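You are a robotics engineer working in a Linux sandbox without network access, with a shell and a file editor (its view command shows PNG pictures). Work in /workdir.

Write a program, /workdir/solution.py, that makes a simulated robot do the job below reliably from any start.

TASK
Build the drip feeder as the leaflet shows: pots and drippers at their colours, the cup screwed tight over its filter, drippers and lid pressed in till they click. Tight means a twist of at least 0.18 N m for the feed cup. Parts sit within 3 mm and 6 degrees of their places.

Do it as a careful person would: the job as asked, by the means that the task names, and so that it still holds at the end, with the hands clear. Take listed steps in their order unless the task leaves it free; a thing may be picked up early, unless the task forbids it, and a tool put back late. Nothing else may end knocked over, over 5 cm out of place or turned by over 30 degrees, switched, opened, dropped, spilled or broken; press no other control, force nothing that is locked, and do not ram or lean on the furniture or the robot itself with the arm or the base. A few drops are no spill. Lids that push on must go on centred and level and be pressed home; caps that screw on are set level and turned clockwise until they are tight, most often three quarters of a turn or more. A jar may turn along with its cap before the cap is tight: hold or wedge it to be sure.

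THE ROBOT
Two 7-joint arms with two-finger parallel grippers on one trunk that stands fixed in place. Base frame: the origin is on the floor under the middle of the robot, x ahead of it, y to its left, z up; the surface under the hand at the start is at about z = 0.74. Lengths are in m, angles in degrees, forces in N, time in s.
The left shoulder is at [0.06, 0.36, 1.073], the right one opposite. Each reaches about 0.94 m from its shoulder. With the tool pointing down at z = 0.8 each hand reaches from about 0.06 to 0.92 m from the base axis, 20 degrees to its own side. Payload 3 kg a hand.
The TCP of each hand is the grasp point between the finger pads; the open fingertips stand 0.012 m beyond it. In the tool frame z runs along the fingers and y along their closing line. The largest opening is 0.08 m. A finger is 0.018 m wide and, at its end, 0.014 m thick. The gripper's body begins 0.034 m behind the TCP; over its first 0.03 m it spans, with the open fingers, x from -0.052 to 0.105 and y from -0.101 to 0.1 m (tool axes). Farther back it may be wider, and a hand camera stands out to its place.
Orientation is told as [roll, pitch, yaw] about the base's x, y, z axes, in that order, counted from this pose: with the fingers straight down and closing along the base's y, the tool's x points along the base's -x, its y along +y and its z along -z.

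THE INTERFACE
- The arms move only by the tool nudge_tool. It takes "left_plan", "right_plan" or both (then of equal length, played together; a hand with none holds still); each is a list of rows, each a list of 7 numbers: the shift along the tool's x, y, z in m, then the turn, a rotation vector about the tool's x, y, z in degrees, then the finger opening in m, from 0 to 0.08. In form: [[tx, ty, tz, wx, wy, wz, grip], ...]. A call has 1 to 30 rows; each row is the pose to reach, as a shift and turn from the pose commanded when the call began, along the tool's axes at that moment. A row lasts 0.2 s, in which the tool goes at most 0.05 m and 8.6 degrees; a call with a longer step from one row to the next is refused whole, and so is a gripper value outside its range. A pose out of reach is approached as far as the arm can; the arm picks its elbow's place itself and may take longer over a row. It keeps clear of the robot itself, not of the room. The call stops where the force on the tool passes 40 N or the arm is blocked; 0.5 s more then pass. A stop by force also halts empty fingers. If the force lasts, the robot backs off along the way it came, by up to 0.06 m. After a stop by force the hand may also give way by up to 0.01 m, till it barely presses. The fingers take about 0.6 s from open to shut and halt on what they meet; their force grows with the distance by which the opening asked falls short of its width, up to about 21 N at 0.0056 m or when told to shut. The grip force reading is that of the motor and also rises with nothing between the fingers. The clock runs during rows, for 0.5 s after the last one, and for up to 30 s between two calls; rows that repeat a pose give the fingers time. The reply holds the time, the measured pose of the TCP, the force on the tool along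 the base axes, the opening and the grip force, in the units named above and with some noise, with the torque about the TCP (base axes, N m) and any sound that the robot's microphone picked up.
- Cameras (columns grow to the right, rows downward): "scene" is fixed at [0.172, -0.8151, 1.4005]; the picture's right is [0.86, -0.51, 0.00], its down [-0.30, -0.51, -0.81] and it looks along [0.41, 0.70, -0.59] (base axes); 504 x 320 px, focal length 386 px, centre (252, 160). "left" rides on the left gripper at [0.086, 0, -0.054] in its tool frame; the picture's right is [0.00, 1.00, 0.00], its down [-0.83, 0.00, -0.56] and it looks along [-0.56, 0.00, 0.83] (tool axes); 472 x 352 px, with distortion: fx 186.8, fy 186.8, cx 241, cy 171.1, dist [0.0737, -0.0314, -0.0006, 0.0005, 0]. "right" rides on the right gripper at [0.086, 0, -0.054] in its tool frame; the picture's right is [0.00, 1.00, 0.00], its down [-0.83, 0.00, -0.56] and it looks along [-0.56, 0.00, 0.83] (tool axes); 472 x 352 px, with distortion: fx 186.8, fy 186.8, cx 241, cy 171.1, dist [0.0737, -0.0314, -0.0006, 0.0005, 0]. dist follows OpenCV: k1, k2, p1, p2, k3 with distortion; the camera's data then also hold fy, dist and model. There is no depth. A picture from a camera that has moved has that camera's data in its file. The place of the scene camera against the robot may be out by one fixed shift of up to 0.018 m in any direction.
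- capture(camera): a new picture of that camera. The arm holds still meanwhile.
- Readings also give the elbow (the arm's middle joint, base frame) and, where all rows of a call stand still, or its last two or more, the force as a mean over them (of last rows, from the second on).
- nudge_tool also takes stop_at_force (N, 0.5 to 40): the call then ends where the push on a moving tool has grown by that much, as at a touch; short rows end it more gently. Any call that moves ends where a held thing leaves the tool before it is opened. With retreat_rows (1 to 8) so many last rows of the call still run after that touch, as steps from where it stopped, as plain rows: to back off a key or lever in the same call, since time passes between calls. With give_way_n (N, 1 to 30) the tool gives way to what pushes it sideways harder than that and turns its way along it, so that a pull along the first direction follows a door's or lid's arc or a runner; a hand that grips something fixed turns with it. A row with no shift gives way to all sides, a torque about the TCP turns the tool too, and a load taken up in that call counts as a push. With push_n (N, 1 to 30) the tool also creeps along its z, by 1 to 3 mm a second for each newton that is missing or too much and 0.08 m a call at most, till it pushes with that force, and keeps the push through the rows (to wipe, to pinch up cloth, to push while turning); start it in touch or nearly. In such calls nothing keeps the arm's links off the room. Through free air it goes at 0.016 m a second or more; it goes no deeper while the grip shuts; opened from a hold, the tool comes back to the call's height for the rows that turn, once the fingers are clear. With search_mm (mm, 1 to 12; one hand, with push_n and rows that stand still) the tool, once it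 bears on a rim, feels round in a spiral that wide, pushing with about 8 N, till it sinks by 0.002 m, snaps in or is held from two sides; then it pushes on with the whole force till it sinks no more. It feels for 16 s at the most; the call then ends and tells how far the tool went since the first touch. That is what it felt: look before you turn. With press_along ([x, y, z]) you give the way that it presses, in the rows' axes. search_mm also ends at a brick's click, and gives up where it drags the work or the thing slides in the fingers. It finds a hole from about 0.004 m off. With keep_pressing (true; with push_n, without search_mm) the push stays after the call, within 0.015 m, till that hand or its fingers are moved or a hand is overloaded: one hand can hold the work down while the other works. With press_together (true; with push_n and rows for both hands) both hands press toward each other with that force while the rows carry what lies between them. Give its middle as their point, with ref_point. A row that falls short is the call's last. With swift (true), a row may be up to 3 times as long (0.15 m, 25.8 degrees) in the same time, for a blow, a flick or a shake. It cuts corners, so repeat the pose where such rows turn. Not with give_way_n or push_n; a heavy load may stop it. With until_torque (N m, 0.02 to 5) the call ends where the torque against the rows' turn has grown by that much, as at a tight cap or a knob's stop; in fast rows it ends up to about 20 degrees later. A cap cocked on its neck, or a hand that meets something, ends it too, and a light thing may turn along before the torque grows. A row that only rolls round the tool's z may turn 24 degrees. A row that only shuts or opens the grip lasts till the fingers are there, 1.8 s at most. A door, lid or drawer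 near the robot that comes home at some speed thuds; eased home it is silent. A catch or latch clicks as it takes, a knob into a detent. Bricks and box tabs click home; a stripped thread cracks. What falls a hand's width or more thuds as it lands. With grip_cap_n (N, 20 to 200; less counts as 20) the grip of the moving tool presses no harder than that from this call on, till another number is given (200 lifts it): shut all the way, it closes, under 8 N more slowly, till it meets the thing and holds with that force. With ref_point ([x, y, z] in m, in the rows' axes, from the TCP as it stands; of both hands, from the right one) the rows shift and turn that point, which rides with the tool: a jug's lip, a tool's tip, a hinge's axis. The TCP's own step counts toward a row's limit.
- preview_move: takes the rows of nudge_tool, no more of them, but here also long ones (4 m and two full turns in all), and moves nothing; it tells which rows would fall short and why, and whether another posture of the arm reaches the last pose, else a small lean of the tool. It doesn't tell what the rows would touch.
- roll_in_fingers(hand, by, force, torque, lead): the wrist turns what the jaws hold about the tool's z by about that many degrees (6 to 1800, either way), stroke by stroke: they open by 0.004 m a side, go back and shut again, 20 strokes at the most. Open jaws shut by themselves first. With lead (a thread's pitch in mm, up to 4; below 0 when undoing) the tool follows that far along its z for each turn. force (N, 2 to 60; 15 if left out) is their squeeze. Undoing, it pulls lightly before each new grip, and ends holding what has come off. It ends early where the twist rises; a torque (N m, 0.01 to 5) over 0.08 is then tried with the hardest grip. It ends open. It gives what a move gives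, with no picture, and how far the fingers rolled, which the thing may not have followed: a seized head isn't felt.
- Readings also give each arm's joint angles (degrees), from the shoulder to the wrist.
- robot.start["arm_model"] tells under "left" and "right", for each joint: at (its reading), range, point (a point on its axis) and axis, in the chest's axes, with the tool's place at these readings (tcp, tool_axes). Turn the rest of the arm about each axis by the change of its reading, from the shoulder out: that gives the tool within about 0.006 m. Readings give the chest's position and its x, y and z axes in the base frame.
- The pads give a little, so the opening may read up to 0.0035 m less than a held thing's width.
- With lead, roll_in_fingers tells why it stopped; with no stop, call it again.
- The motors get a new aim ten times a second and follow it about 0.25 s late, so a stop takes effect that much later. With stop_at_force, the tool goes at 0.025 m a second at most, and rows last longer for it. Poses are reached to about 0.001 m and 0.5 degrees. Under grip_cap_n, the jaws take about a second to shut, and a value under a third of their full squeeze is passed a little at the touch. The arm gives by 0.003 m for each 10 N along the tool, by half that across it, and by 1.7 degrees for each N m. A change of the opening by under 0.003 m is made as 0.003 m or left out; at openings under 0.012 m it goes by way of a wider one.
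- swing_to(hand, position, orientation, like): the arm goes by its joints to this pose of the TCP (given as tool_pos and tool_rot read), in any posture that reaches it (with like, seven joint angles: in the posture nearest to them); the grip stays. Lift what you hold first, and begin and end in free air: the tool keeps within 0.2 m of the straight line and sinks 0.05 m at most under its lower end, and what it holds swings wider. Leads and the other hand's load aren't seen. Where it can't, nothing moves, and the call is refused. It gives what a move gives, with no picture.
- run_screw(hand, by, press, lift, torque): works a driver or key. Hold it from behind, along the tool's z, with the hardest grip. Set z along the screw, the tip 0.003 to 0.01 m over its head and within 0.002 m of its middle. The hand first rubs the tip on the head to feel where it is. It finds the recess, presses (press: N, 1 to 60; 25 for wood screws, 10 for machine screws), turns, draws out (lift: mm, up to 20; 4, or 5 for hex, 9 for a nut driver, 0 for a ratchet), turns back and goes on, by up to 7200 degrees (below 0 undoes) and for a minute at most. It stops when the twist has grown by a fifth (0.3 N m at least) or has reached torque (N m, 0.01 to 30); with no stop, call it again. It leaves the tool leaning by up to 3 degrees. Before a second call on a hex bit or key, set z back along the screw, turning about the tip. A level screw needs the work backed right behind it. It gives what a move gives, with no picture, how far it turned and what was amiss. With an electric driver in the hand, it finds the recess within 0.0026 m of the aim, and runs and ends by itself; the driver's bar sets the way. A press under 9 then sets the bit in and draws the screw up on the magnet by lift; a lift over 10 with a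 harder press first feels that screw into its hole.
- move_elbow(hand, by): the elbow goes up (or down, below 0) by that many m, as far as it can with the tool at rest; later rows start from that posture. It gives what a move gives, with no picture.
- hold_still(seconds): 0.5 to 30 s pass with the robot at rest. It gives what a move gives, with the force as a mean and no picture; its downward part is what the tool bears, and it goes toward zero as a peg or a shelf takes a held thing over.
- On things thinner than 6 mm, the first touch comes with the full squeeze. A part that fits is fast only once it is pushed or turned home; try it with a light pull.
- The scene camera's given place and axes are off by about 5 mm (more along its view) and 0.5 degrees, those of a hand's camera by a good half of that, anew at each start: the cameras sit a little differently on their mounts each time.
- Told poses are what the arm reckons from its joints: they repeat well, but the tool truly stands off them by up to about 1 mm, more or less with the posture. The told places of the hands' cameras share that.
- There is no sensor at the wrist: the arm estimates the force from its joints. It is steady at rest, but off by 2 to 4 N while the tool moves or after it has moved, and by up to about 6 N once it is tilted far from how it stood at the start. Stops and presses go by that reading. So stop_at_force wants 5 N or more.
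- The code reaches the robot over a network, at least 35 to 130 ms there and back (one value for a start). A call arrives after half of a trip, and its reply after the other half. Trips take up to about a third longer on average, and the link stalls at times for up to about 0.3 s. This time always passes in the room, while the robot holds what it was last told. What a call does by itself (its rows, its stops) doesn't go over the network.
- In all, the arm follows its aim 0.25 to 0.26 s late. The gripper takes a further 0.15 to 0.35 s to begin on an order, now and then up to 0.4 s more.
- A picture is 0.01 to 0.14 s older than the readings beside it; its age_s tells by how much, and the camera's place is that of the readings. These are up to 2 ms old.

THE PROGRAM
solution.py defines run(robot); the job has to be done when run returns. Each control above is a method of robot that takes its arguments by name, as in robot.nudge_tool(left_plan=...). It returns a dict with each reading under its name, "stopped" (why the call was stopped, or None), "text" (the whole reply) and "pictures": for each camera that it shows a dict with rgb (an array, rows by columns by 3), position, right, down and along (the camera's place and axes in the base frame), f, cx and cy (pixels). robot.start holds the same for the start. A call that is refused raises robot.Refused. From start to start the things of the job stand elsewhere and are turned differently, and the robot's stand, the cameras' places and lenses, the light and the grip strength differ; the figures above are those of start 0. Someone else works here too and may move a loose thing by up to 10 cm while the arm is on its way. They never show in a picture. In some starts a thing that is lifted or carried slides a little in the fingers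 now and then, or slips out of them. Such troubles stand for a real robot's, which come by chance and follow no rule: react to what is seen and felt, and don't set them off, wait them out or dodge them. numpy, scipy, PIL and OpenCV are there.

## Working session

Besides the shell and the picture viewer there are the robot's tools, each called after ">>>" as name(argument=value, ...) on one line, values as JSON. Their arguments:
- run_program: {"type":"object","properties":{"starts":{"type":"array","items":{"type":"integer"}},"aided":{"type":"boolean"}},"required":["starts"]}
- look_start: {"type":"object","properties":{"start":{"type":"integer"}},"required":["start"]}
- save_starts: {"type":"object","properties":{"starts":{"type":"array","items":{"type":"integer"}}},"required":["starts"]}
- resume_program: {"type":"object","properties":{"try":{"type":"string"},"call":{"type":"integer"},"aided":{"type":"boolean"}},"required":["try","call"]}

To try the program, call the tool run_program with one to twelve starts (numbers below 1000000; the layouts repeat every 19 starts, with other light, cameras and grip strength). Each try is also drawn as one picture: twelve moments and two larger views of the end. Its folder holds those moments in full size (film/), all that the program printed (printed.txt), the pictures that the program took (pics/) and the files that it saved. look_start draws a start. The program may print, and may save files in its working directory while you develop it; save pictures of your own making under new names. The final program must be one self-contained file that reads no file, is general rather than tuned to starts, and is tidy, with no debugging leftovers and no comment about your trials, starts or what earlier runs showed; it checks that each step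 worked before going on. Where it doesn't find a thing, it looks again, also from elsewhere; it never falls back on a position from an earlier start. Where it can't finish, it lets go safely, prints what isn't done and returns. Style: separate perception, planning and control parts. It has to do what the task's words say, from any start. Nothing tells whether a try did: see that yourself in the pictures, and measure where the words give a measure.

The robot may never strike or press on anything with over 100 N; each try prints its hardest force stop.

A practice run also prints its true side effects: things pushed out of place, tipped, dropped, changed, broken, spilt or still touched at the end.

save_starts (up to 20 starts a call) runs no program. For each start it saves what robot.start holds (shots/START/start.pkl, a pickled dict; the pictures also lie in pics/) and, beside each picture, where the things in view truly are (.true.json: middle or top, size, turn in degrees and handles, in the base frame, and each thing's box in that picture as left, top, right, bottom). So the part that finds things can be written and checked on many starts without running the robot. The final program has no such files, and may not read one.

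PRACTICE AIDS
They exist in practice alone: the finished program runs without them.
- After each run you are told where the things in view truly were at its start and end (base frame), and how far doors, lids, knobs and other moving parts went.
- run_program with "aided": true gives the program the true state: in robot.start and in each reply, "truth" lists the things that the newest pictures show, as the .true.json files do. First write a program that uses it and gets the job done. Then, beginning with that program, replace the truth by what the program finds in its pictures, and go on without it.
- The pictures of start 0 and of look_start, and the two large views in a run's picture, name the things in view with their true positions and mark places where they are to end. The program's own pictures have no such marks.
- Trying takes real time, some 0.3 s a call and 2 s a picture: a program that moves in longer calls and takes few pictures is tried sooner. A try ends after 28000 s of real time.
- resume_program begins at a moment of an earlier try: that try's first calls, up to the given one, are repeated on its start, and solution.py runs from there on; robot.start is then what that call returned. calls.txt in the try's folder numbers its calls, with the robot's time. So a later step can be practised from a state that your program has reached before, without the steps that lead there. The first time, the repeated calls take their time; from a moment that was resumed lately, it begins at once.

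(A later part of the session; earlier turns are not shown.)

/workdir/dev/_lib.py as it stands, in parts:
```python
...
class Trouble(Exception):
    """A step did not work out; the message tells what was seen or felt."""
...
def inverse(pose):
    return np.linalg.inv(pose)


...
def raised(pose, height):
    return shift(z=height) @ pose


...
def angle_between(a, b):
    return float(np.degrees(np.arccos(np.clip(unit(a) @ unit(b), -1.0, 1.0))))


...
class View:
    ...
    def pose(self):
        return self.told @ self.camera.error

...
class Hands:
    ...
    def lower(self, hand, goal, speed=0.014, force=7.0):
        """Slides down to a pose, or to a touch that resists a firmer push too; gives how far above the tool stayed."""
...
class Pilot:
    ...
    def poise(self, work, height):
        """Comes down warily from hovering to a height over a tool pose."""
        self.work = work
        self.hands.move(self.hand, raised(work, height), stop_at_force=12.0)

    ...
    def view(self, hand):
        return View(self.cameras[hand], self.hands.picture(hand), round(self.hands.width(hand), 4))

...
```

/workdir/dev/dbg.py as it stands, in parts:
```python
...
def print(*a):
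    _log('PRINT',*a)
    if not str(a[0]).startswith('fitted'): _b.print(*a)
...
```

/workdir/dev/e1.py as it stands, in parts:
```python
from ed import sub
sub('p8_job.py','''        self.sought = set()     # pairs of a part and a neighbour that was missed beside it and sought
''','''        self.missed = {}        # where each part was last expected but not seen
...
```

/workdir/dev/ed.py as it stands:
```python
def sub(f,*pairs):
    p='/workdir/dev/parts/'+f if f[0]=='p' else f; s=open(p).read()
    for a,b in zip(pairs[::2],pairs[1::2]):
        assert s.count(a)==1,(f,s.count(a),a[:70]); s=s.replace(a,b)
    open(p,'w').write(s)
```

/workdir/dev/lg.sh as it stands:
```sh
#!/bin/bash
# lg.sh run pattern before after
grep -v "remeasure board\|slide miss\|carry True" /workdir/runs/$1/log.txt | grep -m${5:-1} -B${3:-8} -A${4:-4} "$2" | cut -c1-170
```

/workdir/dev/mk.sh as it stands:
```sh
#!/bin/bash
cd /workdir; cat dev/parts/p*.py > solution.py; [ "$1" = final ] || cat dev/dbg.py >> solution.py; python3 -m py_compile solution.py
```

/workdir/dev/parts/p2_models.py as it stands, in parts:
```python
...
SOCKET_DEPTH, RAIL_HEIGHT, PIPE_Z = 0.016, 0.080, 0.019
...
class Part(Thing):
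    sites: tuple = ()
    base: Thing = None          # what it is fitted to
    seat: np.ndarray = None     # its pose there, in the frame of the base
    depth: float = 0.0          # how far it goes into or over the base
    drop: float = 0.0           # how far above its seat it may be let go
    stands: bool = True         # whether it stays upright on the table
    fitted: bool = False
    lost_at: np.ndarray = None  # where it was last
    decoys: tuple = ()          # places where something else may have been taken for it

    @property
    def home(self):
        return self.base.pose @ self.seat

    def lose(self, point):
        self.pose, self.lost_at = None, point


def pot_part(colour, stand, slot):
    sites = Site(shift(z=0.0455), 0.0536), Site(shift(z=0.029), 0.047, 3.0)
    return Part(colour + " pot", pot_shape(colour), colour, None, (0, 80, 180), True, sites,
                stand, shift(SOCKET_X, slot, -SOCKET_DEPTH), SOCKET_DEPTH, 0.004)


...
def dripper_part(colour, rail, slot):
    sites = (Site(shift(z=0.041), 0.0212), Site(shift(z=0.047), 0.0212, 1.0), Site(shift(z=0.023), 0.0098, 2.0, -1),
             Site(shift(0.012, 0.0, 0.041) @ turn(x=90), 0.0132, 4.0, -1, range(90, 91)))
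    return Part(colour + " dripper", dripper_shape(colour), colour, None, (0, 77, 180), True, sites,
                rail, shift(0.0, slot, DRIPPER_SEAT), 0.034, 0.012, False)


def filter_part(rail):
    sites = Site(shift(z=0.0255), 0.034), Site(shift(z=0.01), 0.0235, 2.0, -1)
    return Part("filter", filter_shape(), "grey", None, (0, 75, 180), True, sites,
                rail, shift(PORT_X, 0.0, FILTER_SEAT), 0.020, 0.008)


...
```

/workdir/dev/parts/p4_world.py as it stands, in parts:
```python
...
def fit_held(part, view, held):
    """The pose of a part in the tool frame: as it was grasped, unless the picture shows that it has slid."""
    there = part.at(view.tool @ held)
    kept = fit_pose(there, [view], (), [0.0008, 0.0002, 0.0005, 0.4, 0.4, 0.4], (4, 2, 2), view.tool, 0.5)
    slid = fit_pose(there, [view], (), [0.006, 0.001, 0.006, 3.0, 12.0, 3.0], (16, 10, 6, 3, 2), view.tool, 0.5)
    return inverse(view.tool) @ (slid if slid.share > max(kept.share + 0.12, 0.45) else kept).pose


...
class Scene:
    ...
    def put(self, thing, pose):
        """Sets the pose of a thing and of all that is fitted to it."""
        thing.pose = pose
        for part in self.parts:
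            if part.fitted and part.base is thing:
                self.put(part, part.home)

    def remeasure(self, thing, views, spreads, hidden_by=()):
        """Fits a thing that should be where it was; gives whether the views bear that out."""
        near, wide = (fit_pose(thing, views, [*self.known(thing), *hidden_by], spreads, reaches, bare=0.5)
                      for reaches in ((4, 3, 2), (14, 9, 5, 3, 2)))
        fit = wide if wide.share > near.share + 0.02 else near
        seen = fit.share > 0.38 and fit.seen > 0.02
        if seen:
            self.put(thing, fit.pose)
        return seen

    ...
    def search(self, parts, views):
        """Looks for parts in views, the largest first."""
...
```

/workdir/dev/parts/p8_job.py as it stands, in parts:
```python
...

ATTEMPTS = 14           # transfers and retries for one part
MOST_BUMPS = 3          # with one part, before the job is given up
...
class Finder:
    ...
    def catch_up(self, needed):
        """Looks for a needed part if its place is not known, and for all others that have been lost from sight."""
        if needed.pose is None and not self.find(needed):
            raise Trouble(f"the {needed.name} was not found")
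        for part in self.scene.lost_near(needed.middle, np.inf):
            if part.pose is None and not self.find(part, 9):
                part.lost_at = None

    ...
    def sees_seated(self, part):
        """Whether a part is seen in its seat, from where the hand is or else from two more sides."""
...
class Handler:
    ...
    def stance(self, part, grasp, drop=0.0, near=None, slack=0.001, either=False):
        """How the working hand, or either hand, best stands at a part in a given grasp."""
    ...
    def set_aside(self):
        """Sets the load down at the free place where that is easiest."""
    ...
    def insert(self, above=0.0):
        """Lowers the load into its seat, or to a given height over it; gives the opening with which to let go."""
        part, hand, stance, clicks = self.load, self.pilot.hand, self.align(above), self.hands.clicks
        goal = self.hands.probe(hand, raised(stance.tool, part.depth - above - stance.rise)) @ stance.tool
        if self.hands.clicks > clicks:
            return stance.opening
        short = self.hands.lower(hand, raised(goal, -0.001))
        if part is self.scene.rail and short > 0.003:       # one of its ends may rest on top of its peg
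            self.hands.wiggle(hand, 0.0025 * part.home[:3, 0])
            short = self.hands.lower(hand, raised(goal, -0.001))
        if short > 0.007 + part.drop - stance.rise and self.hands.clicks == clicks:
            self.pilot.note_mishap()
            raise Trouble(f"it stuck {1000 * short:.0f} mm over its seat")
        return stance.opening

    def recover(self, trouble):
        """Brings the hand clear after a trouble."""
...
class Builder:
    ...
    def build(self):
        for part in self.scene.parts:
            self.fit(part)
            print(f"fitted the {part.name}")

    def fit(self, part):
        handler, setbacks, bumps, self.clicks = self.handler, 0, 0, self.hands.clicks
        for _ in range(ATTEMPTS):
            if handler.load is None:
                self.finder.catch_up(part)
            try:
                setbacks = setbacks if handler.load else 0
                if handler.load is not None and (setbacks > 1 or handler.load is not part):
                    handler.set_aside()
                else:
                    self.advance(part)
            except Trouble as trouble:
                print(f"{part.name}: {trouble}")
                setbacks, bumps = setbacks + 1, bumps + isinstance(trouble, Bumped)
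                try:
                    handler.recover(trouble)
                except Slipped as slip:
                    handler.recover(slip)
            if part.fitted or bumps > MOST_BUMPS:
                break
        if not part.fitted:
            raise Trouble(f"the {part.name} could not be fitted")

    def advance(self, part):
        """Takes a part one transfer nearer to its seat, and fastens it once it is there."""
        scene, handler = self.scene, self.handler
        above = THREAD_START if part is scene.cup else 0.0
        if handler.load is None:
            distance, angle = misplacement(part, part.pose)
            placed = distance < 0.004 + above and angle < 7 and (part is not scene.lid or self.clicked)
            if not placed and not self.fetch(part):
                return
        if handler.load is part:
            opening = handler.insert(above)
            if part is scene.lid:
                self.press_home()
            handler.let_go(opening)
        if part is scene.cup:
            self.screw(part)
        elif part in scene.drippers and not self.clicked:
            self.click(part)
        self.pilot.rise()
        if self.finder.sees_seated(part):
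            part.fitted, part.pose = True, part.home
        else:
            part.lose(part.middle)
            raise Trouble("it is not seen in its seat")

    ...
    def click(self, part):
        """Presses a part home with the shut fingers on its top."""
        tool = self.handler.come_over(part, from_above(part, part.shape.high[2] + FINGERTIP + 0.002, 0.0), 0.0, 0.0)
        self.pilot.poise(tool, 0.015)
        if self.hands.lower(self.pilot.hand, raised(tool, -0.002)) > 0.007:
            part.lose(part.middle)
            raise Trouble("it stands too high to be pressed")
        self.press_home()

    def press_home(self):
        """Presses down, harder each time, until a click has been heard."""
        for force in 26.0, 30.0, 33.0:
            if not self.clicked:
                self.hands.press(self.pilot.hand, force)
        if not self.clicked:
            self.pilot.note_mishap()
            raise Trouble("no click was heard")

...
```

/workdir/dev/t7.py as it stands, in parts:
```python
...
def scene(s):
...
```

```bash
cd /workdir/dev; cat > e_.py <<'EOF'
from ed import sub
sub('p2_models.py',
"""    drop: float = 0.0           # how far above its seat it may be let go
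""","""    drop: float = 0.0           # how far above its seat it may be let go
    guided: float = 0.007       # from how far above its seat the base guides it
""",
"SOCKET_DEPTH), SOCKET_DEPTH, 0.004)","SOCKET_DEPTH), SOCKET_DEPTH, 0.004, 0.011)",
"0.034, 0.012, False)","0.034, 0.012, 0.025, False)",
"0.020, 0.008)","0.020, 0.008, 0.015)")
sub('p4_world.py',
"""    return inverse(view.tool) @ (slid if slid.share > max(kept.share + 0.12, 0.45) else kept).pose
""","""    gain = 0.12 + 0.012 * angle_between(slid.pose[:3, 2], kept.pose[:3, 2])
    return inverse(view.tool) @ (slid if slid.share > max(kept.share + gain, 0.45) else kept).pose
""",
"""    def remeasure(self""","""    def unseat(self, part):
        \"\"\"Notes that a fitted part has left its seat, with all that is fitted to it.\"\"\"
        part.fitted = False
        part.lose(part.middle)
        for other in self.parts:
            if other.fitted and other.base.pose is None:
                other.lose(None)

    def remeasure(self""")
sub('p8_job.py',
"ATTEMPTS = 14 ","ATTEMPTS = 18 ",
"if short > 0.007 + part.drop - stance.rise and","if short + stance.rise > part.guided and",
"""        self.pilot.poise(tool, 0.015)
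        if self.hands.lower(self.pilot.hand, raised(tool, -0.002)) > 0.007:
            part.lose(part.middle)
            raise Trouble("it stands too high to be pressed")
        self.press_home()
""","""        self.pilot.poise(tool, part.guided + 0.006)
        part.lose(part.middle)
        if self.hands.lower(self.pilot.hand, raised(tool, -0.002)) > part.guided:
            raise Trouble("it stands too high to be pressed")
        self.press_home()
        part.pose = part.home
""",
"for force in 26.0, 30.0, 33.0:","for force in 26.0, 30.0, 33.0, 33.0:",
"""        for part in self.scene.parts:
            self.fit(part)
            print(f"fitted the {part.name}")

    def fit(self, part):
        handler, setbacks, bumps, self.clicks = self.handler, 0, 0, self.hands.clicks
        for _ in range(ATTEMPTS):
            if handler.load is None:
                self.finder.catch_up(part)
            try:
                setbacks = setbacks if handler.load else 0
                if handler.load is not None and (setbacks > 1 or handler.load is not part):
                    handler.set_aside()
                else:
                    self.advance(part)
            except Trouble as trouble:
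                print(f"{part.name}: {trouble}")
                setbacks, bumps = setbacks + 1, bumps + isinstance(trouble, Bumped)
                try:
                    handler.recover(trouble)
                except Slipped as slip:
                    handler.recover(slip)
            if part.fitted or bumps > MOST_BUMPS:
                break
        if not part.fitted:
            raise Trouble(f"the {part.name} could not be fitted")
""","""        for part in self.scene.parts:
            self.fit(part)

    def fit(self, part):
        \"\"\"Brings a part into its seat. After two setbacks with it in the hand, it is set down and taken up afresh.\"\"\"
        handler, setbacks, bumps, self.clicks = self.handler, 0, 0, self.hands.clicks
        for _ in range(ATTEMPTS):
            if handler.load is None:
                if setbacks > 1:
                    self.check_rail()
                setbacks = 0
                self.finder.catch_up(part)
            try:
                if handler.load is not None and (setbacks > 1 or handler.load is not part):
                    handler.set_aside()
                else:
                    self.advance(part)
            except Trouble as trouble:
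                print(f"{part.name}: {trouble}")
                setbacks, bumps = setbacks + 1, bumps + isinstance(trouble, Bumped)
                try:
                    handler.recover(trouble)
                except Slipped as slip:
                    handler.recover(slip)
            if part.fitted or bumps > MOST_BUMPS:
                break
        if not part.fitted:
            raise Trouble(f"the {part.name} could not be fitted")
        print(f"fitted the {part.name}")

    def check_rail(self):
        \"\"\"Sees that the rail, which only rests on its posts, has stayed there, and puts it back if it has not.\"\"\"
        rail = self.scene.rail
        if rail.fitted and not self.finder.sees_seated(rail):
            print("the rail is no longer on its posts")
            self.scene.unseat(rail)
            self.fit(rail)
            self.clicks = self.hands.clicks
""",
"""            part.fitted, part.pose = True, part.home
""","""            part.fitted = True
            scene.put(part, part.home)
""")
EOF
python3 e_.py; ./mk.sh; sed -n 1,201p parts/p4_search.py
```

```text
LEVELS = TABLE_Z + np.cumsum([0.0, BOARD_THICKNESS, STAND_THICKNESS])
WORK_AREA = (0.25, 1.15), (-0.85, 0.85)


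def level_under(point, things):
    """The height of the table, the board or the stand under a point."""
    slabs = [(thing.pose, thing.shape.solids[0]) for thing in things if thing.name in ("board", "stand")]
    return max([TABLE_Z] + [pose[2, 3] for pose, slab in slabs
                            if (np.abs(carry(inverse(pose @ slab.frame), point)[:2]) < slab.half[:2]).all()])


def resting(thing, point, level, tilt, bearing):
    """The pose with the middle over a point, the axis tilted toward a bearing and the lowest point on a level."""
    pose = shift(point[0], point[1]) @ turn(z=bearing) @ turn(y=tilt) @ shift(*-thing.shape.middle)
    return raised(pose, level - thing.at(pose).heights[0])


def level_grid(xs, ys, z):
    return np.stack([*np.meshgrid(xs, ys), np.full((len(ys), len(xs)), z)], axis=-1)


def peaks(image, grid, least, count):
    """The points of a grid at the highest local maxima of an image."""
    found = (image >= cv2.dilate(image, np.ones((7, 7)))) & (image > least)
    return grid[found][np.argsort(-image[found])][:count]


def clear_sight(view, points, thing, others):
    """Whether each point is in the picture with nothing known in front of it, nor anything of the thing's look behind."""
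    alike = {None, "print", thing.paint}
    clear, distances = view.frames(view.project(points)), np.linalg.norm(points - view.eye, axis=1)
    rays = (points - view.eye) / distances[:, None]
    for other in (*others, view.fingers):
        depth, first = other.shape.cast(other.pose, view.eye, rays)
        clear &= ~np.array([(other.paint if solid.paint in SHADES else solid.paint) in alike
                            for solid in other.shape.seen] + [False])[first]
        clear &= depth > distances - min(2 * thing.shape.reach, 0.08)
    return clear


def candidates(thing, views, others):
    """Places over the table where the views agree on a patch of the thing's paint, the likeliest first."""
    cell, size = 0.005, thing.shape.high - thing.shape.low
    grid = level_grid(*(np.arange(low, high, cell) for low, high in WORK_AREA), LEVELS[1] + min(size.min(), 0.05) / 2)
    votes, voters = np.zeros(grid.shape[:2], np.float32), 0.15
    for view in views:
        pixels, steep = view.project(grid), -unit(grid - view.eye)[..., 2]
        weight = view.frames(pixels) * ramp(steep, 0.45, 0.9)
        painted = sample(view.paint(thing.paint), pixels) * weight
        some = painted > 0.05
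        painted[some] *= clear_sight(view, grid[some], thing, others)
        votes, voters = votes + painted, voters + weight
    blur = np.sqrt(size[0] * size[1]) / 3 / cell
    votes = (votes / voters).astype(np.float32)
    patches = cv2.GaussianBlur(votes, (0, 0), blur) - 0.8 * cv2.GaussianBlur(votes, (0, 0), 2.5 * blur)
    return peaks(patches, grid, max(0.02, 0.2 * patches.max()), 6)


def best_views(thing, point, views, others, count=3):
    """The views that show the most around a point, from near and from above."""
    around = point + 0.6 * thing.shape.reach * level_grid(*[np.linspace(-1, 1, 5)] * 2, 0.0).reshape(-1, 3)
    worth = np.array([clear_sight(view, around, thing, others).mean() ** 2 * (view.eye - point)[2]
                      / np.linalg.norm(view.eye - point) ** 2 for view in views])
    return [views[k] for k in np.argsort(-worth)[:count] if worth[k] > 0.12 * worth.max()]


def guesses(thing, point, views, others):
    """Poses near a point whose silhouettes match the paints in the views, with their scores, the best first."""
    shape, level = thing.shape, level_under(point, others)
    cell = shape.reach / (11 if thing.round else 30)
    half, slack = int(1.6 * shape.reach / cell), 9 if thing.round else 12
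    steps = np.arange(-half - slack, half + slack + 1) * cell
    grid = level_grid(point[0] + steps, point[1] + steps, point[2])
    inner = grid[slack:-slack, slack:-slack]
    paints = np.array([thing.paint if solid.paint in SHADES else solid.paint for solid in shape.seen] + [None], object)
    sights = []
    for view in views:
        clear = clear_sight(view, grid.reshape(-1, 3), thing, others).reshape(grid.shape[:2])
        weight = (clear * unit(view.eye - point)[2]).astype(np.float32)
        maps = {paint: (sample(view.paint(paint), view.project(grid)) - 0.3) * weight
                for paint in set(paints) & set(PAINTS)}
        sights.append((view.eye, unit(inner.reshape(-1, 3) - view.eye), maps))

    tilts = {*thing.rests, 30, 55, 100} if thing.round and len(thing.rests) > 2 else thing.rests
    found = []
    for tilt in tilts:
        count = max(1, round(20 * np.sin(np.radians(tilt)))) if thing.round else 60
        for bearing in np.arange(count) * 360 / count:
            pose, score = resting(thing, point, level, tilt, bearing), 0.0
            for eye, rays, maps in sights:
                first = shape.cast(pose, eye, rays)[1].reshape(inner.shape[:2])
                body = (first >= 0).astype(np.float32)
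                rim = cv2.dilate(body, np.ones((5, 5))) - body
                for paint, painted in maps.items():
                    template = (paints == paint)[first] - 0.4 * rim * (paint == thing.paint)
                    score = score + cv2.matchTemplate(painted, template.astype(np.float32), cv2.TM_CCORR)
            row, column = np.unravel_index(score.argmax(), score.shape)
            moved = shift((column - slack) * cell, (row - slack) * cell) @ pose
            found.append((score.max() * (1.0 if tilt in thing.rests else 0.9), moved))
    return sorted(found, key=lambda guess: -guess[0])


def lying_still(thing, others):
    """The nearest pose in which a thing rests on the level under it, or None if it is far from any."""
    tilt = angle_between(thing.axis, UP)
    rest = min(thing.rests, key=lambda angle: abs(angle - tilt))
    level = level_under(thing.middle, others)
    if abs(rest - tilt) > 12 or abs(level - thing.heights[0]) > 0.006:
        return None
    pointer = thing.axis if rest % 180 else thing.pose[:3, 0] * np.cos(np.radians(rest))
    return resting(thing, thing.middle, level, rest, np.degrees(np.arctan2(pointer[1], pointer[0])))


def settle(thing, views, others, reaches=(6, 3, 2)):
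    """Fits a loose thing, freely and as lying still; the free fit must be the clearly better one, and not afloat."""
    lean = 12.0 if thing.round else 2.0
    free = fit_pose(thing, views, others, [0.008, 0.008, 0.003, lean, lean, 12.0], reaches)
    skin = carry(free.pose, thing.shape.skin)
    afloat = abs(gaps(others, skin[None], np.zeros(len(skin)), 0.01).min()) > 0.004
    fits = [replace(free, doubt=0.25 if afloat else 0.1)]
    for start in lying_still(thing, others), lying_still(thing.at(free.pose), others):
        if start is not None:
            fits.append(fit_pose(thing.at(start), views, others, [0.008, 0.008, 0.0005, 0.1, 0.1, 12.0], reaches))
    return max(fits, key=lambda fit: fit.share - fit.doubt)


def credible(thing, fit, views, others):
    """Whether a fit shows the thing itself: well borne out, not within another thing, nor on the paint of one."""
    found = thing.at(fit.pose)
    skin = carry(found.pose, found.shape.skin)
    painted = np.vstack([carry(found.pose @ solid.frame, solid.skin(0.008))
                         for solid in found.shape.solids if solid.paint == thing.paint])
    solid = [other for other in others if other.name != "board"]       # the board's holders are hollow
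    return (fit.expected > 1.5 * thing.shape.reach and fit.share > 0.5
            and gaps(solid, skin[None], np.zeros(len(skin)), 0.01).min() > -0.0065
            and max(clear_sight(view, painted, thing, others).mean() for view in views) > 0.5
            and all(np.linalg.norm(found.middle - decoy) > 0.02 for decoy in thing.decoys))


def search(thing, views, others):
    """The best fit of a thing anywhere in the views, or None."""
    fits = []
    for point in candidates(thing, views, others):
        chosen, tried = best_views(thing, point, views, others), []
        found = guesses(thing, point, chosen, others) if chosen else []
        for score, pose in found:
            pointer = pose[:3, 2] if thing.round else pose[:3, 0] + pose[:3, 2]
            if len(tried) < 5 and score > 0.6 * found[0][0] > 0 and all(angle_between(pointer, p) > 25 for p in tried):
                tried.append(pointer)
                fit = settle(thing.at(pose), chosen, others, (8, 4, 2))
                if credible(thing, fit, chosen, others):
                    fits.append(fit)
        if any(fit.share > 0.8 for fit in fits):
            break
    return max(fits, key=lambda fit: fit.merit, default=None)


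def find_stand(view):
    """The stand, known by its row of three labels, and the labels' colours along it; None if it is not seen."""
    grid = level_grid(*(np.arange(low, high, 0.003) for low, high in WORK_AREA), LEVELS[2])
    pixels, patches, found = view.project(grid), [], []
    wood = cv2.GaussianBlur(sample(view.paint("mahogany"), pixels), (0, 0), 10)
    for colour in COLOURS:
        painted = cv2.GaussianBlur(sample(view.paint(colour), pixels), (0, 0), 4)
        patches.append([(colour, point) for point in peaks(painted * wood, grid, 0.005, 6)])
    for row in itertools.chain(*(itertools.permutations(three) for three in itertools.product(*patches))):
        labels, (first, middle, last) = zip(*row)
        along = first - last
        if abs(np.linalg.norm(along) - 2 * SLOTS[0]) < 0.025 and np.linalg.norm((first + last) / 2 - middle) < 0.02:
            pose = shift(*(first + middle + last) / 3) @ turn(z=np.degrees(np.arctan2(-along[0], along[1])))
            stand = Thing("stand", stand_shape(labels), "mahogany", pose @ shift(x=-LABEL_X))
            fit = fit_pose(stand, [view], (), [0.01, 0.01, 0.005, 0.5, 0.5, 4.0], (8, 5, 3, 2))
            found.append((fit.share, stand.at(fit.pose), labels))
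    best = max(found, key=lambda entry: entry[0], default=[0.0])
    return best[1:] if best[0] > 0.45 else None


def find_leaflet(views, board):
    """The leaflet stands behind the board: it is where print fills its face and ends at its edges."""
    across, up = (a.ravel() for a in np.meshgrid(np.arange(-0.255, 0.26, 0.01), np.arange(-0.0375, 0.2, 0.015)))
    face = carry(turn(y=20), np.c_[0 * up, across, up])
    signs = np.where((np.abs(across) < 0.21) & (up > 0), 1.0, -1.0)
    places = level_grid(np.arange(0.13, 0.35, 0.005), np.arange(-0.55, 0.55, 0.008), -BOARD_THICKNESS)
    scores = np.zeros(places.shape[:2])
    for view in views:
        printed = (view.paint("print") - 0.35) * view.unhindered()
        scores += [sample(printed, view.project(carry(board.pose, row[:, None] + face))) @ signs for row in places]
    return Thing("leaflet", leaflet_shape(), "print", board.pose @ shift(*places.reshape(-1, 3)[scores.argmax()]))


def balance_colours(views, board):
    """Sets a camera's colour balance from the bare ends of the board."""
    ends = level_grid(np.linspace(-0.14, 0.14, 15), np.outer((1, -1), np.linspace(0.19, 0.35, 9)).ravel(), 0.0)
    colours = []
    for view in views:
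        points = carry(board.pose, ends.reshape(-1, 3))
        colours += list(sample(view.rgb, view.project(points)[None])[0][clear_sight(view, points, board, ())])
    if len(colours) > 30:
        views[0].camera.balance = BOARD_RGB / np.median(colours, axis=0)
```

```bash
cd /workdir; cat > dev/slips.py <<'EOF'
import re,glob,sys
n=0
for f in sorted(sum((glob.glob(f'/workdir/runs/{p}/log.txt') for p in sys.argv[1:]),[])):
    L=open(f).read().split('\n'); n+=1
    for i,l in enumerate(L):
        m=re.search(r'PRINT (.*): it slipped',l)
        if m:
            at=[re.search(r'\[(0\.\d+, [-\d.]+, [\d.]+)\]',x) for x in L[max(0,i-3):i] if 'left the tool' in x]
            s=[x for x in L[i:] if 'search '+m.group(1) in x and 'None' not in x][:1]
            print(f.split('/')[-2],m.group(1),at[0].group(1) if at and at[0] else None,'->',s[0].split(m.group(1))[1][:70] if s else None)
print(n)
EOF
python3 dev/slips.py '01[5-9]_*' '02*'
```

```text
019_start46 green pot 0.526, 0.1186, 0.8416 ->  0.89 [0.441,0.12,0.765] 80 ERR[0.2,0.0,-0.6] tilt 80.0/80
019_start51 yellow pot 0.6795, 0.2922, 0.8846 ->  0.87 [0.677,0.292,0.787] 0 ERR[-0.7,-0.5,0.4] tilt 0.0/0
019_start53 green pot 0.6358, 0.073, 0.8314 ->  0.71 [0.639,0.076,0.778] 0 ERR[-0.8,0.2,-0.0] tilt 0.0/0
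019_start53 yellow pot 0.5821, 0.1556, 0.8579 ->  0.81 [0.514,0.187,0.766] 80 ERR[-0.5,1.5,-0.1] tilt 80.0/80
020_start53 yellow dripper 0.6122, -0.4592, 0.9281 ->  0.53 [0.728,-0.169,0.781] 77 ERR[640.6,650.1,773.4] tilt 77.0/77
020_start55 green dripper 0.5473, -0.3404, 0.9448 ->  0.53 [0.581,-0.16,0.787] 43 ERR[672.8,353.5,778.8] tilt 43.2/77
022_start53 yellow pot 0.606, 0.0054, 0.901 ->  0.85 [0.602,-0.142,0.766] 80 ERR[-0.7,-2.4,-0.2] tilt 80.0/80
022_start53 yellow dripper 0.5563, -0.2503, 0.8449 ->  0.87 [0.463,-0.224,0.748] 77 ERR[-1.0,-0.7,0.2] tilt 77.0/77
022_start53 yellow dripper 0.481, -0.2127, 0.9196 ->  0.70 [0.532,-0.187,0.748] 77 ERR[0.0,-0.2,0.2] tilt 77.0/77
022_start56 red pot 0.4496, -0.0046, 0.8816 ->  0.73 [0.416,-0.023,0.778] 0 ERR[0.7,-0.5,0.2] tilt 0.0/0
022_start56 lid 0.7206, 0.2787, 0.9697 ->  0.99 [0.723,0.278,0.763] 0 ERR[0.7,-0.7,0.2] tilt 0.0/0
023_start46 lid 0.7097, 0.1534, 0.9411 ->  0.99 [0.71,0.152,0.764] 0 
023_start60 yellow dripper 0.5539, -0.1985, 0.8234 ->  0.87 [0.514,-0.198,0.749] 77 
023_start62 red pot 0.6659, -0.2942, 0.8853 ->  0.80 [0.681,-0.235,0.775] 80 
023_start63 rail 0.8276, -0.067, 0.8138 ->  0.93 [0.865,-0.017,0.766] 0 
023_start63 cup 0.4847, -0.1043, 0.8576 ->  0.91 [0.484,-0.101,0.784] 0 
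023_start64 rail 0.8213, -0.0579, 0.814 ->  0.93 [0.851,-0.007,0.766] 0 
023_start66 cup 0.6822, -0.3952, 0.9425 ->  0.81 [0.675,-0.433,0.793] 0 
023_start66 lid 0.7259, 0.1522, 0.9699 ->  0.99 [0.723,0.152,0.763] 0 
025_start59 red pot 0.5323, -0.2468, 0.858 ->  0.94 [0.479,-0.231,0.766] 80 ERR[-0.3,0.3,-0.4] tilt 80.0/80
025_start59 yellow pot 0.5381, 0.3269, 0.81 ->  0.88 [0.544,0.326,0.766] 80 ERR[-1.8,-0.6,1.0] tilt 80.0/80
025_start59 yellow dripper 0.5453, -0.2368, 0.9193 ->  0.93 [0.503,-0.206,0.764] 180 ERR[1.6,0.2,-0.3] tilt 180.0/180
025_start60 filter 0.8271, 0.087, 0.9155 ->  0.79 [0.821,0.168,0.764] 75 ERR[1.0,1.0,-0.4] tilt 75.0/75
025_start63 green pot 0.6156, 0.2647, 0.8391 ->  0.79 [0.618,0.263,0.787] 0 ERR[1.0,-0.2,0.3] tilt 0.0/0
025_start63 yellow pot 0.5772, 0.2534, 0.9084 ->  0.53 [0.771,-0.714,0.766] 80 ERR[372.6,-700.5,739.6] tilt 80.0/80
025_start66 red pot 0.4093, -0.2146, 0.8776 ->  0.88 [0.412,-0.217,0.787] 0 ERR[0.2,-0.0,8.7] tilt 0.1/0
026_start59 yellow pot 0.5455, 0.3258, 0.9239 ->  0.90 [0.541,0.456,0.767] 80 ERR[-2.1,-0.8,0.7] tilt 80.0/80
026_start59 rail 0.8113, 0.0597, 0.8605 ->  0.91 [0.844,0.002,0.767] 0 ERR[-0.8,0.2,0.7] tilt 0.0/0
026_start59 red dripper 0.4884, 0.1035, 0.7743 ->  0.87 [0.481,0.098,0.749] 77 ERR[-0.4,-0.0,0.5] tilt 77.0/77
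026_start69 rail 0.7977, -0.1014, 0.8101 ->  0.93 [0.812,-0.101,0.766] 0 ERR[0.3,-1.2,-0.3] tilt 0.0/0
026_start70 red pot 0.5408, -0.2341, 0.8118 ->  0.82 [0.579,-0.237,0.779] 0 ERR[0.5,0.5,0.7] tilt 0.0/0
026_start70 green pot 0.555, 0.2028, 0.9288 ->  0.82 [0.539,0.163,0.764] 80 ERR[1.8,-1.5,-1.5] tilt 80.0/80
026_start70 cup 0.7829, -0.3058, 0.8664 ->  0.67 [0.784,-0.304,0.794] 0 ERR[0.2,0.4,0.0] tilt 0.1/0
026_start72 yellow dripper 0.8098, -0.4318, 0.8661 -> None
027_start80 green dripper 0.5885, -0.4229, 0.7979 ->  0.88 [0.601,-0.324,0.749] 77 ERR[1.5,1.8,0.8] tilt 77.0/77
027_start80 yellow dripper 0.7922, -0.4099, 0.8649 ->  0.92 [0.507,-0.294,0.749] 77 ERR[2.6,1.3,0.9] tilt 77.0/77
027_start80 yellow dripper 0.5327, -0.1856, 0.7928 ->  0.92 [0.507,-0.294,0.749] 77 ERR[2.6,1.3,0.9] tilt 77.0/77
027_start80 yellow dripper 0.5542, 0.0599, 0.9043 ->  0.88 [0.48,0.006,0.749] 77 ERR[-0.9,-0.2,1.0] tilt 77.0/77
027_start82 cup 0.7836, -0.2638, 0.8658 ->  0.57 [0.783,-0.265,0.794] 0 ERR[0.2,-1.0,-0.3] tilt 0.1/0
76
```

>>> run_program(starts=[83,78,72,61,82], aided=true)

```text
start 83: the program ran to its end; ended at 914 s after 513 calls; force stops 0; side effects: none; picture: runs/028_start83/film.png
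truly, at the start (base frame, m): red seedling pot middle [0.638, -0.224, 0.787], turned -76.0 degrees; green seedling pot middle [0.66, 0.22, 0.787], turned -90.0 degrees; yellow seedling pot middle [0.556, 0.35, 0.778], turned 35.0 degrees; blue feed rail middle [0.853, 0.0, 0.766], turned -90.0 degrees; feed filter middle [0.73, 0.338, 0.764], turned -85.0 degrees; red dripper middle [0.733, 0.191, 0.757], turned -112.0 degrees; green dripper middle [0.569, -0.336, 0.748], turned 113.0 degrees; yellow dripper middle [0.73, -0.189, 0.757], turned -108.0 degrees; feed cup middle [0.778, -0.296, 0.794], turned 134.0 degrees; orange cup lid middle [0.844, 0.283, 0.763], turned 97.0 degrees; feeder stand middle [0.706, 0.0, 0.807], turned -90.0 degrees
truly, at the end (base frame, m): red seedling pot middle [0.681, 0.084, 0.795], turned 121.0 degrees; green seedling pot middle [0.683, 0.001, 0.795], turned 162.0 degrees; yellow seedling pot middle [0.683, -0.085, 0.795], turned 96.0 degrees; blue feed rail middle [0.731, 0.0, 0.87], turned -90.0 degrees; red dripper middle [0.698, 0.085, 0.87], turned -101.0 degrees; green dripper middle [0.698, 0.0, 0.87], turned -168.0 degrees; yellow dripper middle [0.698, -0.085, 0.87], turned -139.0 degrees; feed cup middle [0.757, 0.0, 0.92], turned 44.0 degrees; orange cup lid middle [0.756, 0.0, 0.972], turned 11.0 degrees

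start 78: the program ran to its end; ended at 1056 s after 623 calls; force stops 0; side effects: none; picture: runs/028_start78/film.png
truly, at the start (base frame, m): red seedling pot middle [0.543, -0.245, 0.766], turned -116.0 degrees; green seedling pot middle [0.66, 0.22, 0.787], turned -90.0 degrees; yellow seedling pot middle [0.549, 0.327, 0.765], turned 88.0 degrees; blue feed rail middle [0.853, 0.0, 0.766], turned -90.0 degrees; feed filter middle [0.776, 0.306, 0.764], turned 38.0 degrees; red dripper middle [0.762, 0.237, 0.757], turned 13.0 degrees; green dripper middle [0.593, -0.317, 0.748], turned -141.0 degrees; yellow dripper middle [0.706, -0.205, 0.757], turned 115.0 degrees; feed cup middle [0.768, -0.307, 0.794], turned 59.0 degrees; orange cup lid middle [0.863, 0.215, 0.763], turned 150.0 degrees; feeder stand middle [0.706, 0.0, 0.807], turned -90.0 degrees; feeder board middle [0.76, 0.0, 0.756], turned -90.0 degrees; muslin middle [0.697, -0.593, 0.757], its own corners [[0.803, -0.529, 0.741], [0.762, -0.635, 0.741], [0.724, -0.735, 0.761], [0.55, -0.522, 0.741]], 38% lying open
truly, at the end (base frame, m): red seedling pot middle [0.682, 0.084, 0.795], turned 29.0 degrees; green seedling pot middle [0.683, -0.001, 0.795], turned 107.0 degrees; yellow seedling pot middle [0.683, -0.086, 0.795], turned -70.0 degrees; blue feed rail middle [0.731, 0.0, 0.87], turned -90.0 degrees; red dripper middle [0.698, 0.085, 0.87], turned -8.0 degrees; green dripper middle [0.698, 0.0, 0.87], turned -168.0 degrees; yellow dripper middle [0.698, -0.085, 0.87], turned -139.0 degrees; feed cup middle [0.757, 0.0, 0.92], turned -12.0 degrees; orange cup lid middle [0.756, 0.0, 0.972], turned 76.0 degrees
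green pot: it is no longer where it was
green pot: it slipped out of the fingers
green dripper: it slipped out of the fingers
filter: it slipped out of the fingers

start 72: the program ran to its end; ended at 989 s after 561 calls; force stops 0; side effects: none; picture: runs/028_start72/film.png
truly, at the start (base frame, m): red seedling pot middle [0.638, -0.303, 0.778], turned -46.0 degrees; green seedling pot middle [0.638, 0.074, 0.778], turned -137.0 degrees; yellow seedling pot middle [0.593, 0.159, 0.765], turned 91.0 degrees; blue feed rail middle [0.903, -0.15, 0.766], turned -90.0 degrees; feed filter middle [0.816, 0.171, 0.764], turned -50.0 degrees; red dripper middle [0.815, 0.111, 0.757], turned -93.0 degrees; green dripper middle [0.608, -0.447, 0.748], turned 76.0 degrees; yellow dripper middle [0.824, -0.358, 0.757], turned -155.0 degrees; feed cup middle [0.81, -0.431, 0.794], turned -37.0 degrees; orange cup lid middle [0.912, 0.114, 0.763], turned 85.0 degrees
truly, at the end (base frame, m): red seedling pot middle [0.733, -0.065, 0.795], turned -106.0 degrees; green seedling pot middle [0.733, -0.149, 0.795], turned 72.0 degrees; yellow seedling pot middle [0.734, -0.235, 0.795], turned -124.0 degrees; blue feed rail middle [0.781, -0.15, 0.87], turned -90.0 degrees; red dripper middle [0.748, -0.065, 0.87], turned -79.0 degrees; green dripper middle [0.748, -0.15, 0.87], turned -142.0 degrees; yellow dripper middle [0.748, -0.235, 0.87], turned -140.0 degrees; feed cup middle [0.807, -0.15, 0.92], turned -137.0 degrees; orange cup lid middle [0.806, -0.15, 0.972], turned -118.0 degrees
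red dripper: it slipped out of the fingers

start 61: the program ran to its end; ended at 1082 s after 635 calls; force stops 0; side effects: none; picture: runs/028_start61/film.png
truly, at the start (base frame, m): red seedling pot middle [0.527, -0.23, 0.778], turned -111.0 degrees; green seedling pot middle [0.593, 0.186, 0.778], turned 86.0 degrees; yellow seedling pot middle [0.721, 0.327, 0.778], turned -89.0 degrees; blue feed rail middle [0.903, -0.1, 0.766], turned -90.0 degrees; feed filter middle [0.822, 0.286, 0.755], turned 17.0 degrees; red dripper middle [0.814, 0.12, 0.757], turned 12.0 degrees; green dripper middle [0.71, -0.429, 0.757], turned 88.0 degrees; yellow dripper middle [0.808, -0.336, 0.757], turned 135.0 degrees; feed cup middle [0.791, -0.411, 0.794], turned -105.0 degrees; orange cup lid middle [0.872, 0.178, 0.763], turned -96.0 degrees; feeder stand middle [0.757, -0.1, 0.807], turned -90.0 degrees; feeder board middle [0.81, -0.1, 0.756], turned -90.0 degrees
truly, at the end (base frame, m): red seedling pot middle [0.732, -0.014, 0.795], turned 173.0 degrees; green seedling pot middle [0.733, -0.098, 0.795], turned -171.0 degrees; yellow seedling pot middle [0.734, -0.184, 0.795], turned 128.0 degrees; blue feed rail middle [0.781, -0.099, 0.87], turned -90.0 degrees; red dripper middle [0.748, -0.014, 0.87], turned 34.0 degrees; green dripper middle [0.748, -0.099, 0.87], turned 137.0 degrees; yellow dripper middle [0.748, -0.184, 0.87], turned 173.0 degrees; feed cup middle [0.807, -0.099, 0.92], turned -28.0 degrees; orange cup lid middle [0.807, -0.099, 0.972], turned -109.0 degrees
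yellow pot: there is no room for the hand
yellow pot: there is no room for the hand
red dripper: it stuck 21 mm over its seat
green dripper: it stuck 15 mm over its seat

start 82: the program ran to its end; ended at 1184 s after 703 calls; force stops 0; side effects: none; picture: runs/028_start82/film.png
truly, at the start (base frame, m): red seedling pot middle [0.613, -0.168, 0.787], turned 89.0 degrees; green seedling pot middle [0.615, 0.266, 0.787], turned -113.0 degrees; yellow seedling pot middle [0.537, 0.401, 0.765], turned 87.0 degrees; blue feed rail middle [0.853, 0.05, 0.766], turned -90.0 degrees; feed filter middle [0.732, 0.408, 0.764], turned -25.0 degrees; red dripper middle [0.775, 0.25, 0.757], turned -73.0 degrees; green dripper middle [0.586, -0.279, 0.764], turned -88.0 degrees; yellow dripper middle [0.717, -0.188, 0.757], turned -107.0 degrees; feed cup middle [0.783, -0.264, 0.794], turned 145.0 degrees; orange cup lid middle [0.834, 0.318, 0.763], turned -85.0 degrees; feeder stand middle [0.706, 0.05, 0.807], turned -90.0 degrees; feeder board middle [0.76, 0.05, 0.756], turned -90.0 degrees
truly, at the end (base frame, m): red seedling pot middle [0.681, 0.135, 0.795], turned -149.0 degrees; green seedling pot middle [0.682, 0.049, 0.795], turned -176.0 degrees; yellow seedling pot middle [0.682, -0.035, 0.795], turned -153.0 degrees; blue feed rail middle [0.731, 0.05, 0.87], turned -90.0 degrees; red dripper middle [0.698, 0.135, 0.87], turned -17.0 degrees; green dripper middle [0.698, 0.05, 0.87], turned 169.0 degrees; yellow dripper middle [0.698, -0.035, 0.87], turned -121.0 degrees; feed cup middle [0.757, 0.05, 0.92], turned 59.0 degrees; orange cup lid middle [0.756, 0.05, 0.972], turned -84.0 degrees
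yellow pot: it slipped out of the fingers
rail: it slipped out of the fingers
green dripper: it slipped out of the fingers
yellow dripper: it slipped out of the fingers
```

```bash
cd /workdir; python3 dev/dips.py '028_*' | sed -n '/== dripper/,/== cup/p' | cut -c1-150; dev/lg.sh 028_start61 "dripper: it stuck" 9 10 2; dev/lg.sh 028_start61 "no room" 5 6 2
```

```text
== dripper 17
   028/61 d0.2 7N@921.0 12N@918.9  red dripper: it stuck 21 mm over its se
   028/61 d0.4 7N@920.0 m12:1.2
   028/61 d0.3 7N@916.9 12N@916.3  green dripper: it stuck 15 mm over its 
   028/61 d0.6 7N@916.7 12N@903.9
   028/61 d-0.0 7N@918.5 m12:1.1
   028/72 d0.9 7N@915.2 m12:0.5
   028/72 d0.2 m7:0.4
   028/72 d-0.1 m7:0.1
   028/78 d0.5 7N@920.0 12N@907.7
   028/78 d0.1 7N@922.3 m12:0.5
   028/78 d0.3 7N@916.3 m12:0.3
   028/82 d0.2 m7:1.1
   028/82 d0.2 7N@915.8 m12:-0.1
   028/82 d-0.2 m7:0.1
   028/83 d-0.0 7N@914.9 12N@912.1
   028/83 d0.3 7N@913.8 m12:1.9
   028/83 d0.5 7N@915.9 m12:1.6
== filter 5
   028/61 d2.0 d-0.4 m7:1.6
   028/72 d0.5 7N@913.9 m12:0.4
   028/78 d2.4 d2.3 d1.9 d0.3 m7:-0.0
   028/82 d-0.2 m7:0.1
   028/83 d3.9 d2.0 d1.6 7N@911.4 m12:1.4
== cup 5
[271 428s]   settle red dripper 0.83 0.0 [0.0,-0.0,0.3] ERR[0.5,-0.2,0.2] tilt 77.0/77
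[274 431s]   settle red dripper 0.76 0.0 [0.3,-0.0,0.3] ERR[0.8,-0.2,0.5] tilt 77.0/77
[284 449s]   held red dripper shares [0.42,0.39] d [0.9,-0.3,1.4] [0.2,-0.1,-0.2] ERR[2.2,-2.5,-2.1] tilt 0.7/1
[284 449s]   remeasure rail True 0.72 0.58 [1.0,-0.9,-1.6] [-0.1,0.2,-0.3] ERR[1.7,0.1,-0.8] tilt 0.8/1
[287 453s]   held red dripper shares [0.52,0.53] d [0.1,-0.1,0.5] [0.1,-0.1,-0.1] ERR[2.3,-3.2,-2.7] tilt 0.7/1
[287 453s]   remeasure rail True 0.58 0.38 [0.1,-1.2,-0.3] [-0.4,0.3,0.0] ERR[1.8,-0.9,-1.2] tilt 0.7/1
[289 456s]     dip [751.6,-10.7,925.1] 0.2 -3.5 [1.1, -0.7, 3.9] [0.29, 0.51, -0.08]
[290 458s]     nudge 7.0 [0.7506, -0.011, 0.921] [2.0, -1.6, 1.3] 0.0209 stopped in row 4 (left hand): TOUCH
[291 460s]     nudge 12.0 [0.7507, -0.0108, 0.9189] [-1.5, 2.0, 2.5] 0.0209 stopped in row 9 (left hand): TOUCH
[291 460s] PRINT red dripper: it stuck 21 mm over its seat
[297 467s]   held red dripper shares [0.81,0.83] d [-0.5,0.1,0.0] [-0.1,-0.1,0.0] ERR[2.4,-2.2,-1.5] tilt 1.3/1
[297 467s]   remeasure rail True 0.78 0.62 [-0.4,0.3,-0.1] [0.0,-0.1,0.2] ERR[1.4,-0.5,-1.3] tilt 0.8/1
[300 471s]   held red dripper shares [0.83,0.84] d [-0.2,-0.0,0.2] [0.0,-0.2,-0.0] ERR[2.6,-2.8,-2.3] tilt 1.4/1
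[300 471s]   remeasure rail True 0.61 0.33 [-0.8,0.9,0.6] [-0.1,0.2,-0.2] ERR[0.6,0.3,-0.7] tilt 0.7/1
[302 474s]     dip [747.6,-8.9,925.1] 0.4 -3.5 [-0.8, -0.8, 1.4] [-0.13, 0.42, 0.25]
[303 476s]     nudge 7.0 [0.7483, -0.0102, 0.92] [-0.3, -0.6, -1.2] 0.0209 stopped in row 3 (left hand): TOUCH
[312 491s]   remeasure rail True 0.81 0.78 [0.6,-2.8,-0.6] [0.4,-0.2,0.5] ERR[1.2,-3.3,-1.3] tilt 0.7/1
[317 503s]     nudge 26.0 [0.7487, -0.0184, 0.9053] [-6.1, 2.8, 16.5] 0.0 heard: snap
[322 509s]   seated red dripper True 0.83 0.09 [0.2,-0.7,0.1] 0.1 ERR[1.1,-2.4,-2.2] tilt 0.7/1
[322 509s] PRINT fitted the red dripper
--
[364 590s]   settle green dripper 0.88 0.0 [0.1,0.2,0.6] ERR[-1.1,1.7,1.3] tilt 77.0/77
[372 611s]       carry False [0.75,-0.106,0.986] [-15.0,6.0,28.0,1.0,-22.0,-3.0,9.0]
[376 614s]   held green dripper shares [0.76,0.79] d [-0.2,0.8,0.3] [-1.0,0.0,0.7] ERR[1.1,2.3,-0.8] tilt 1.0/4
[376 614s]   remeasure rail True 0.78 0.46 [-0.4,4.3,0.8] [0.4,0.1,-0.3] ERR[0.8,1.7,-0.5] tilt 0.6/1
[379 618s]   held green dripper shares [0.73,0.77] d [-0.0,0.0,-0.0] [-0.2,0.2,0.1] ERR[0.5,1.6,-0.9] tilt 0.4/3
[379 618s]   remeasure rail True 0.62 0.43 [-0.2,0.8,-0.3] [0.0,0.2,0.0] ERR[0.6,2.5,-0.9] tilt 0.5/1
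[381 622s]     dip [750.5,-101.0,924.2] 0.3 -3.5 [0.1, 0.8, -0.9] [-0.1, 0.14, -0.06]
[382 624s]     nudge 7.0 [0.7501, -0.1017, 0.9169] [-1.1, 1.2, 0.8] 0.0209 stopped in row 4 (right hand): TOUCH
[383 626s]     nudge 12.0 [0.7508, -0.1014, 0.9163] [0.0, -0.6, 1.1] 0.0209 stopped in row 7 (right hand): TOUCH
[383 626s] PRINT green dripper: it stuck 15 mm over its seat
[390 634s]   held green dripper shares [0.82,0.84] d [0.4,-0.1,-0.8] [0.0,0.1,-0.0] ERR[0.3,0.1,-0.5] tilt 0.3/2
[390 634s]   remeasure rail True 0.83 0.53 [0.3,-1.1,0.3] [0.1,0.0,0.3] ERR[0.9,0.6,-0.6] tilt 0.5/1
[394 639s]   held green dripper shares [0.78,0.78] d [0.3,-0.0,-0.2] [0.1,-0.0,-0.0] ERR[0.5,-0.3,-0.5] tilt 0.7/2
[394 639s]   remeasure rail True 0.69 0.47 [-0.8,-0.5,0.3] [-0.2,0.0,-0.1] ERR[0.2,0.1,-0.4] tilt 0.4/1
[396 643s]     dip [746.5,-101.5,924.4] 0.6 -3.5 [-0.9, 0.1, -0.9] [0.16, 0.02, 0.22]
[397 644s]     nudge 7.0 [0.7469, -0.1016, 0.9167] [-1.5, 1.4, 0.5] 0.0209 stopped in row 5 (right hand): TOUCH
[398 649s]     nudge 12.0 [0.7464, -0.1022, 0.9039] [-1.6, -0.5, 1.8] 0.0209 stopped in row 19 (right hand): TOUCH
[406 658s]   remeasure rail True 0.91 0.88 [0.1,-0.4,-0.1] [0.0,-0.1,-0.0] ERR[0.3,-0.3,-0.4] tilt 0.5/1
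[410 667s]     nudge 7.0 [0.7483, -0.0992, 0.9075] [-0.4, -0.2, 1.1] 0.0 stopped in row 14 (right hand): TOUCH
[411 671s]     nudge 26.0 [0.7486, -0.0994, 0.906] [-7.3, -2.9, 18.2] 0.0 heard: snap
[139 220s]       carry False [0.725,-0.179,0.895] [-11.0,4.0,24.0,-1.0,-26.0,4.0,8.0]
[143 223s]   held yellow pot shares [0.82,0.86] d [0.6,-0.5,-0.1] [0.0,-0.2,-0.1] ERR[0.2,-4.2,0.3] tilt 0.1/0
[143 223s]   remeasure stand True 0.96 0.64 [0.6,-3.8,-0.4] [0.3,0.1,0.3] [747.7,-103.0,772.6]
[146 227s]   held yellow pot shares [0.86,0.86] d [0.0,-0.0,-0.1] [0.1,0.1,0.0] ERR[0.3,-4.1,0.6] tilt 0.0/0
[146 227s]   remeasure stand True 0.96 0.37 [0.3,-0.3,-0.4] [0.1,0.3,-0.0] [748.0,-103.3,772.2]
[146 227s] PRINT yellow pot: there is no room for the hand
[148 230s] PRINT yellow pot: there is no room for the hand
[151 243s]       carry False [0.593,0.098,0.92] [25.0,2.0,-29.0,-0.0,14.0,2.0,-9.0]
[156 247s]   held yellow pot shares [0.89,0.88] d [-0.1,-0.0,0.2] [0.1,0.1,0.0] ERR[0.3,0.5,1.2] tilt 0.3/0
[164 260s]   settle yellow pot 0.97 0.0 [1.2,-0.0,-0.3] ERR[0.6,0.3,0.4] tilt 0.0/0
[164 260s] PLAN yellow pot right c1.1 tilt0 lean0 w54/68 final=True 2.9s
[173 275s]   settle yellow pot 0.78 0.0 [-1.5,1.8,-0.7] ERR[-0.9,2.1,-0.3] tilt 0.0/0
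[176 279s]   settle yellow pot 0.72 0.0 [-0.1,0.0,0.3] ERR[-1.0,2.2,0.0] tilt 0.1/0
```

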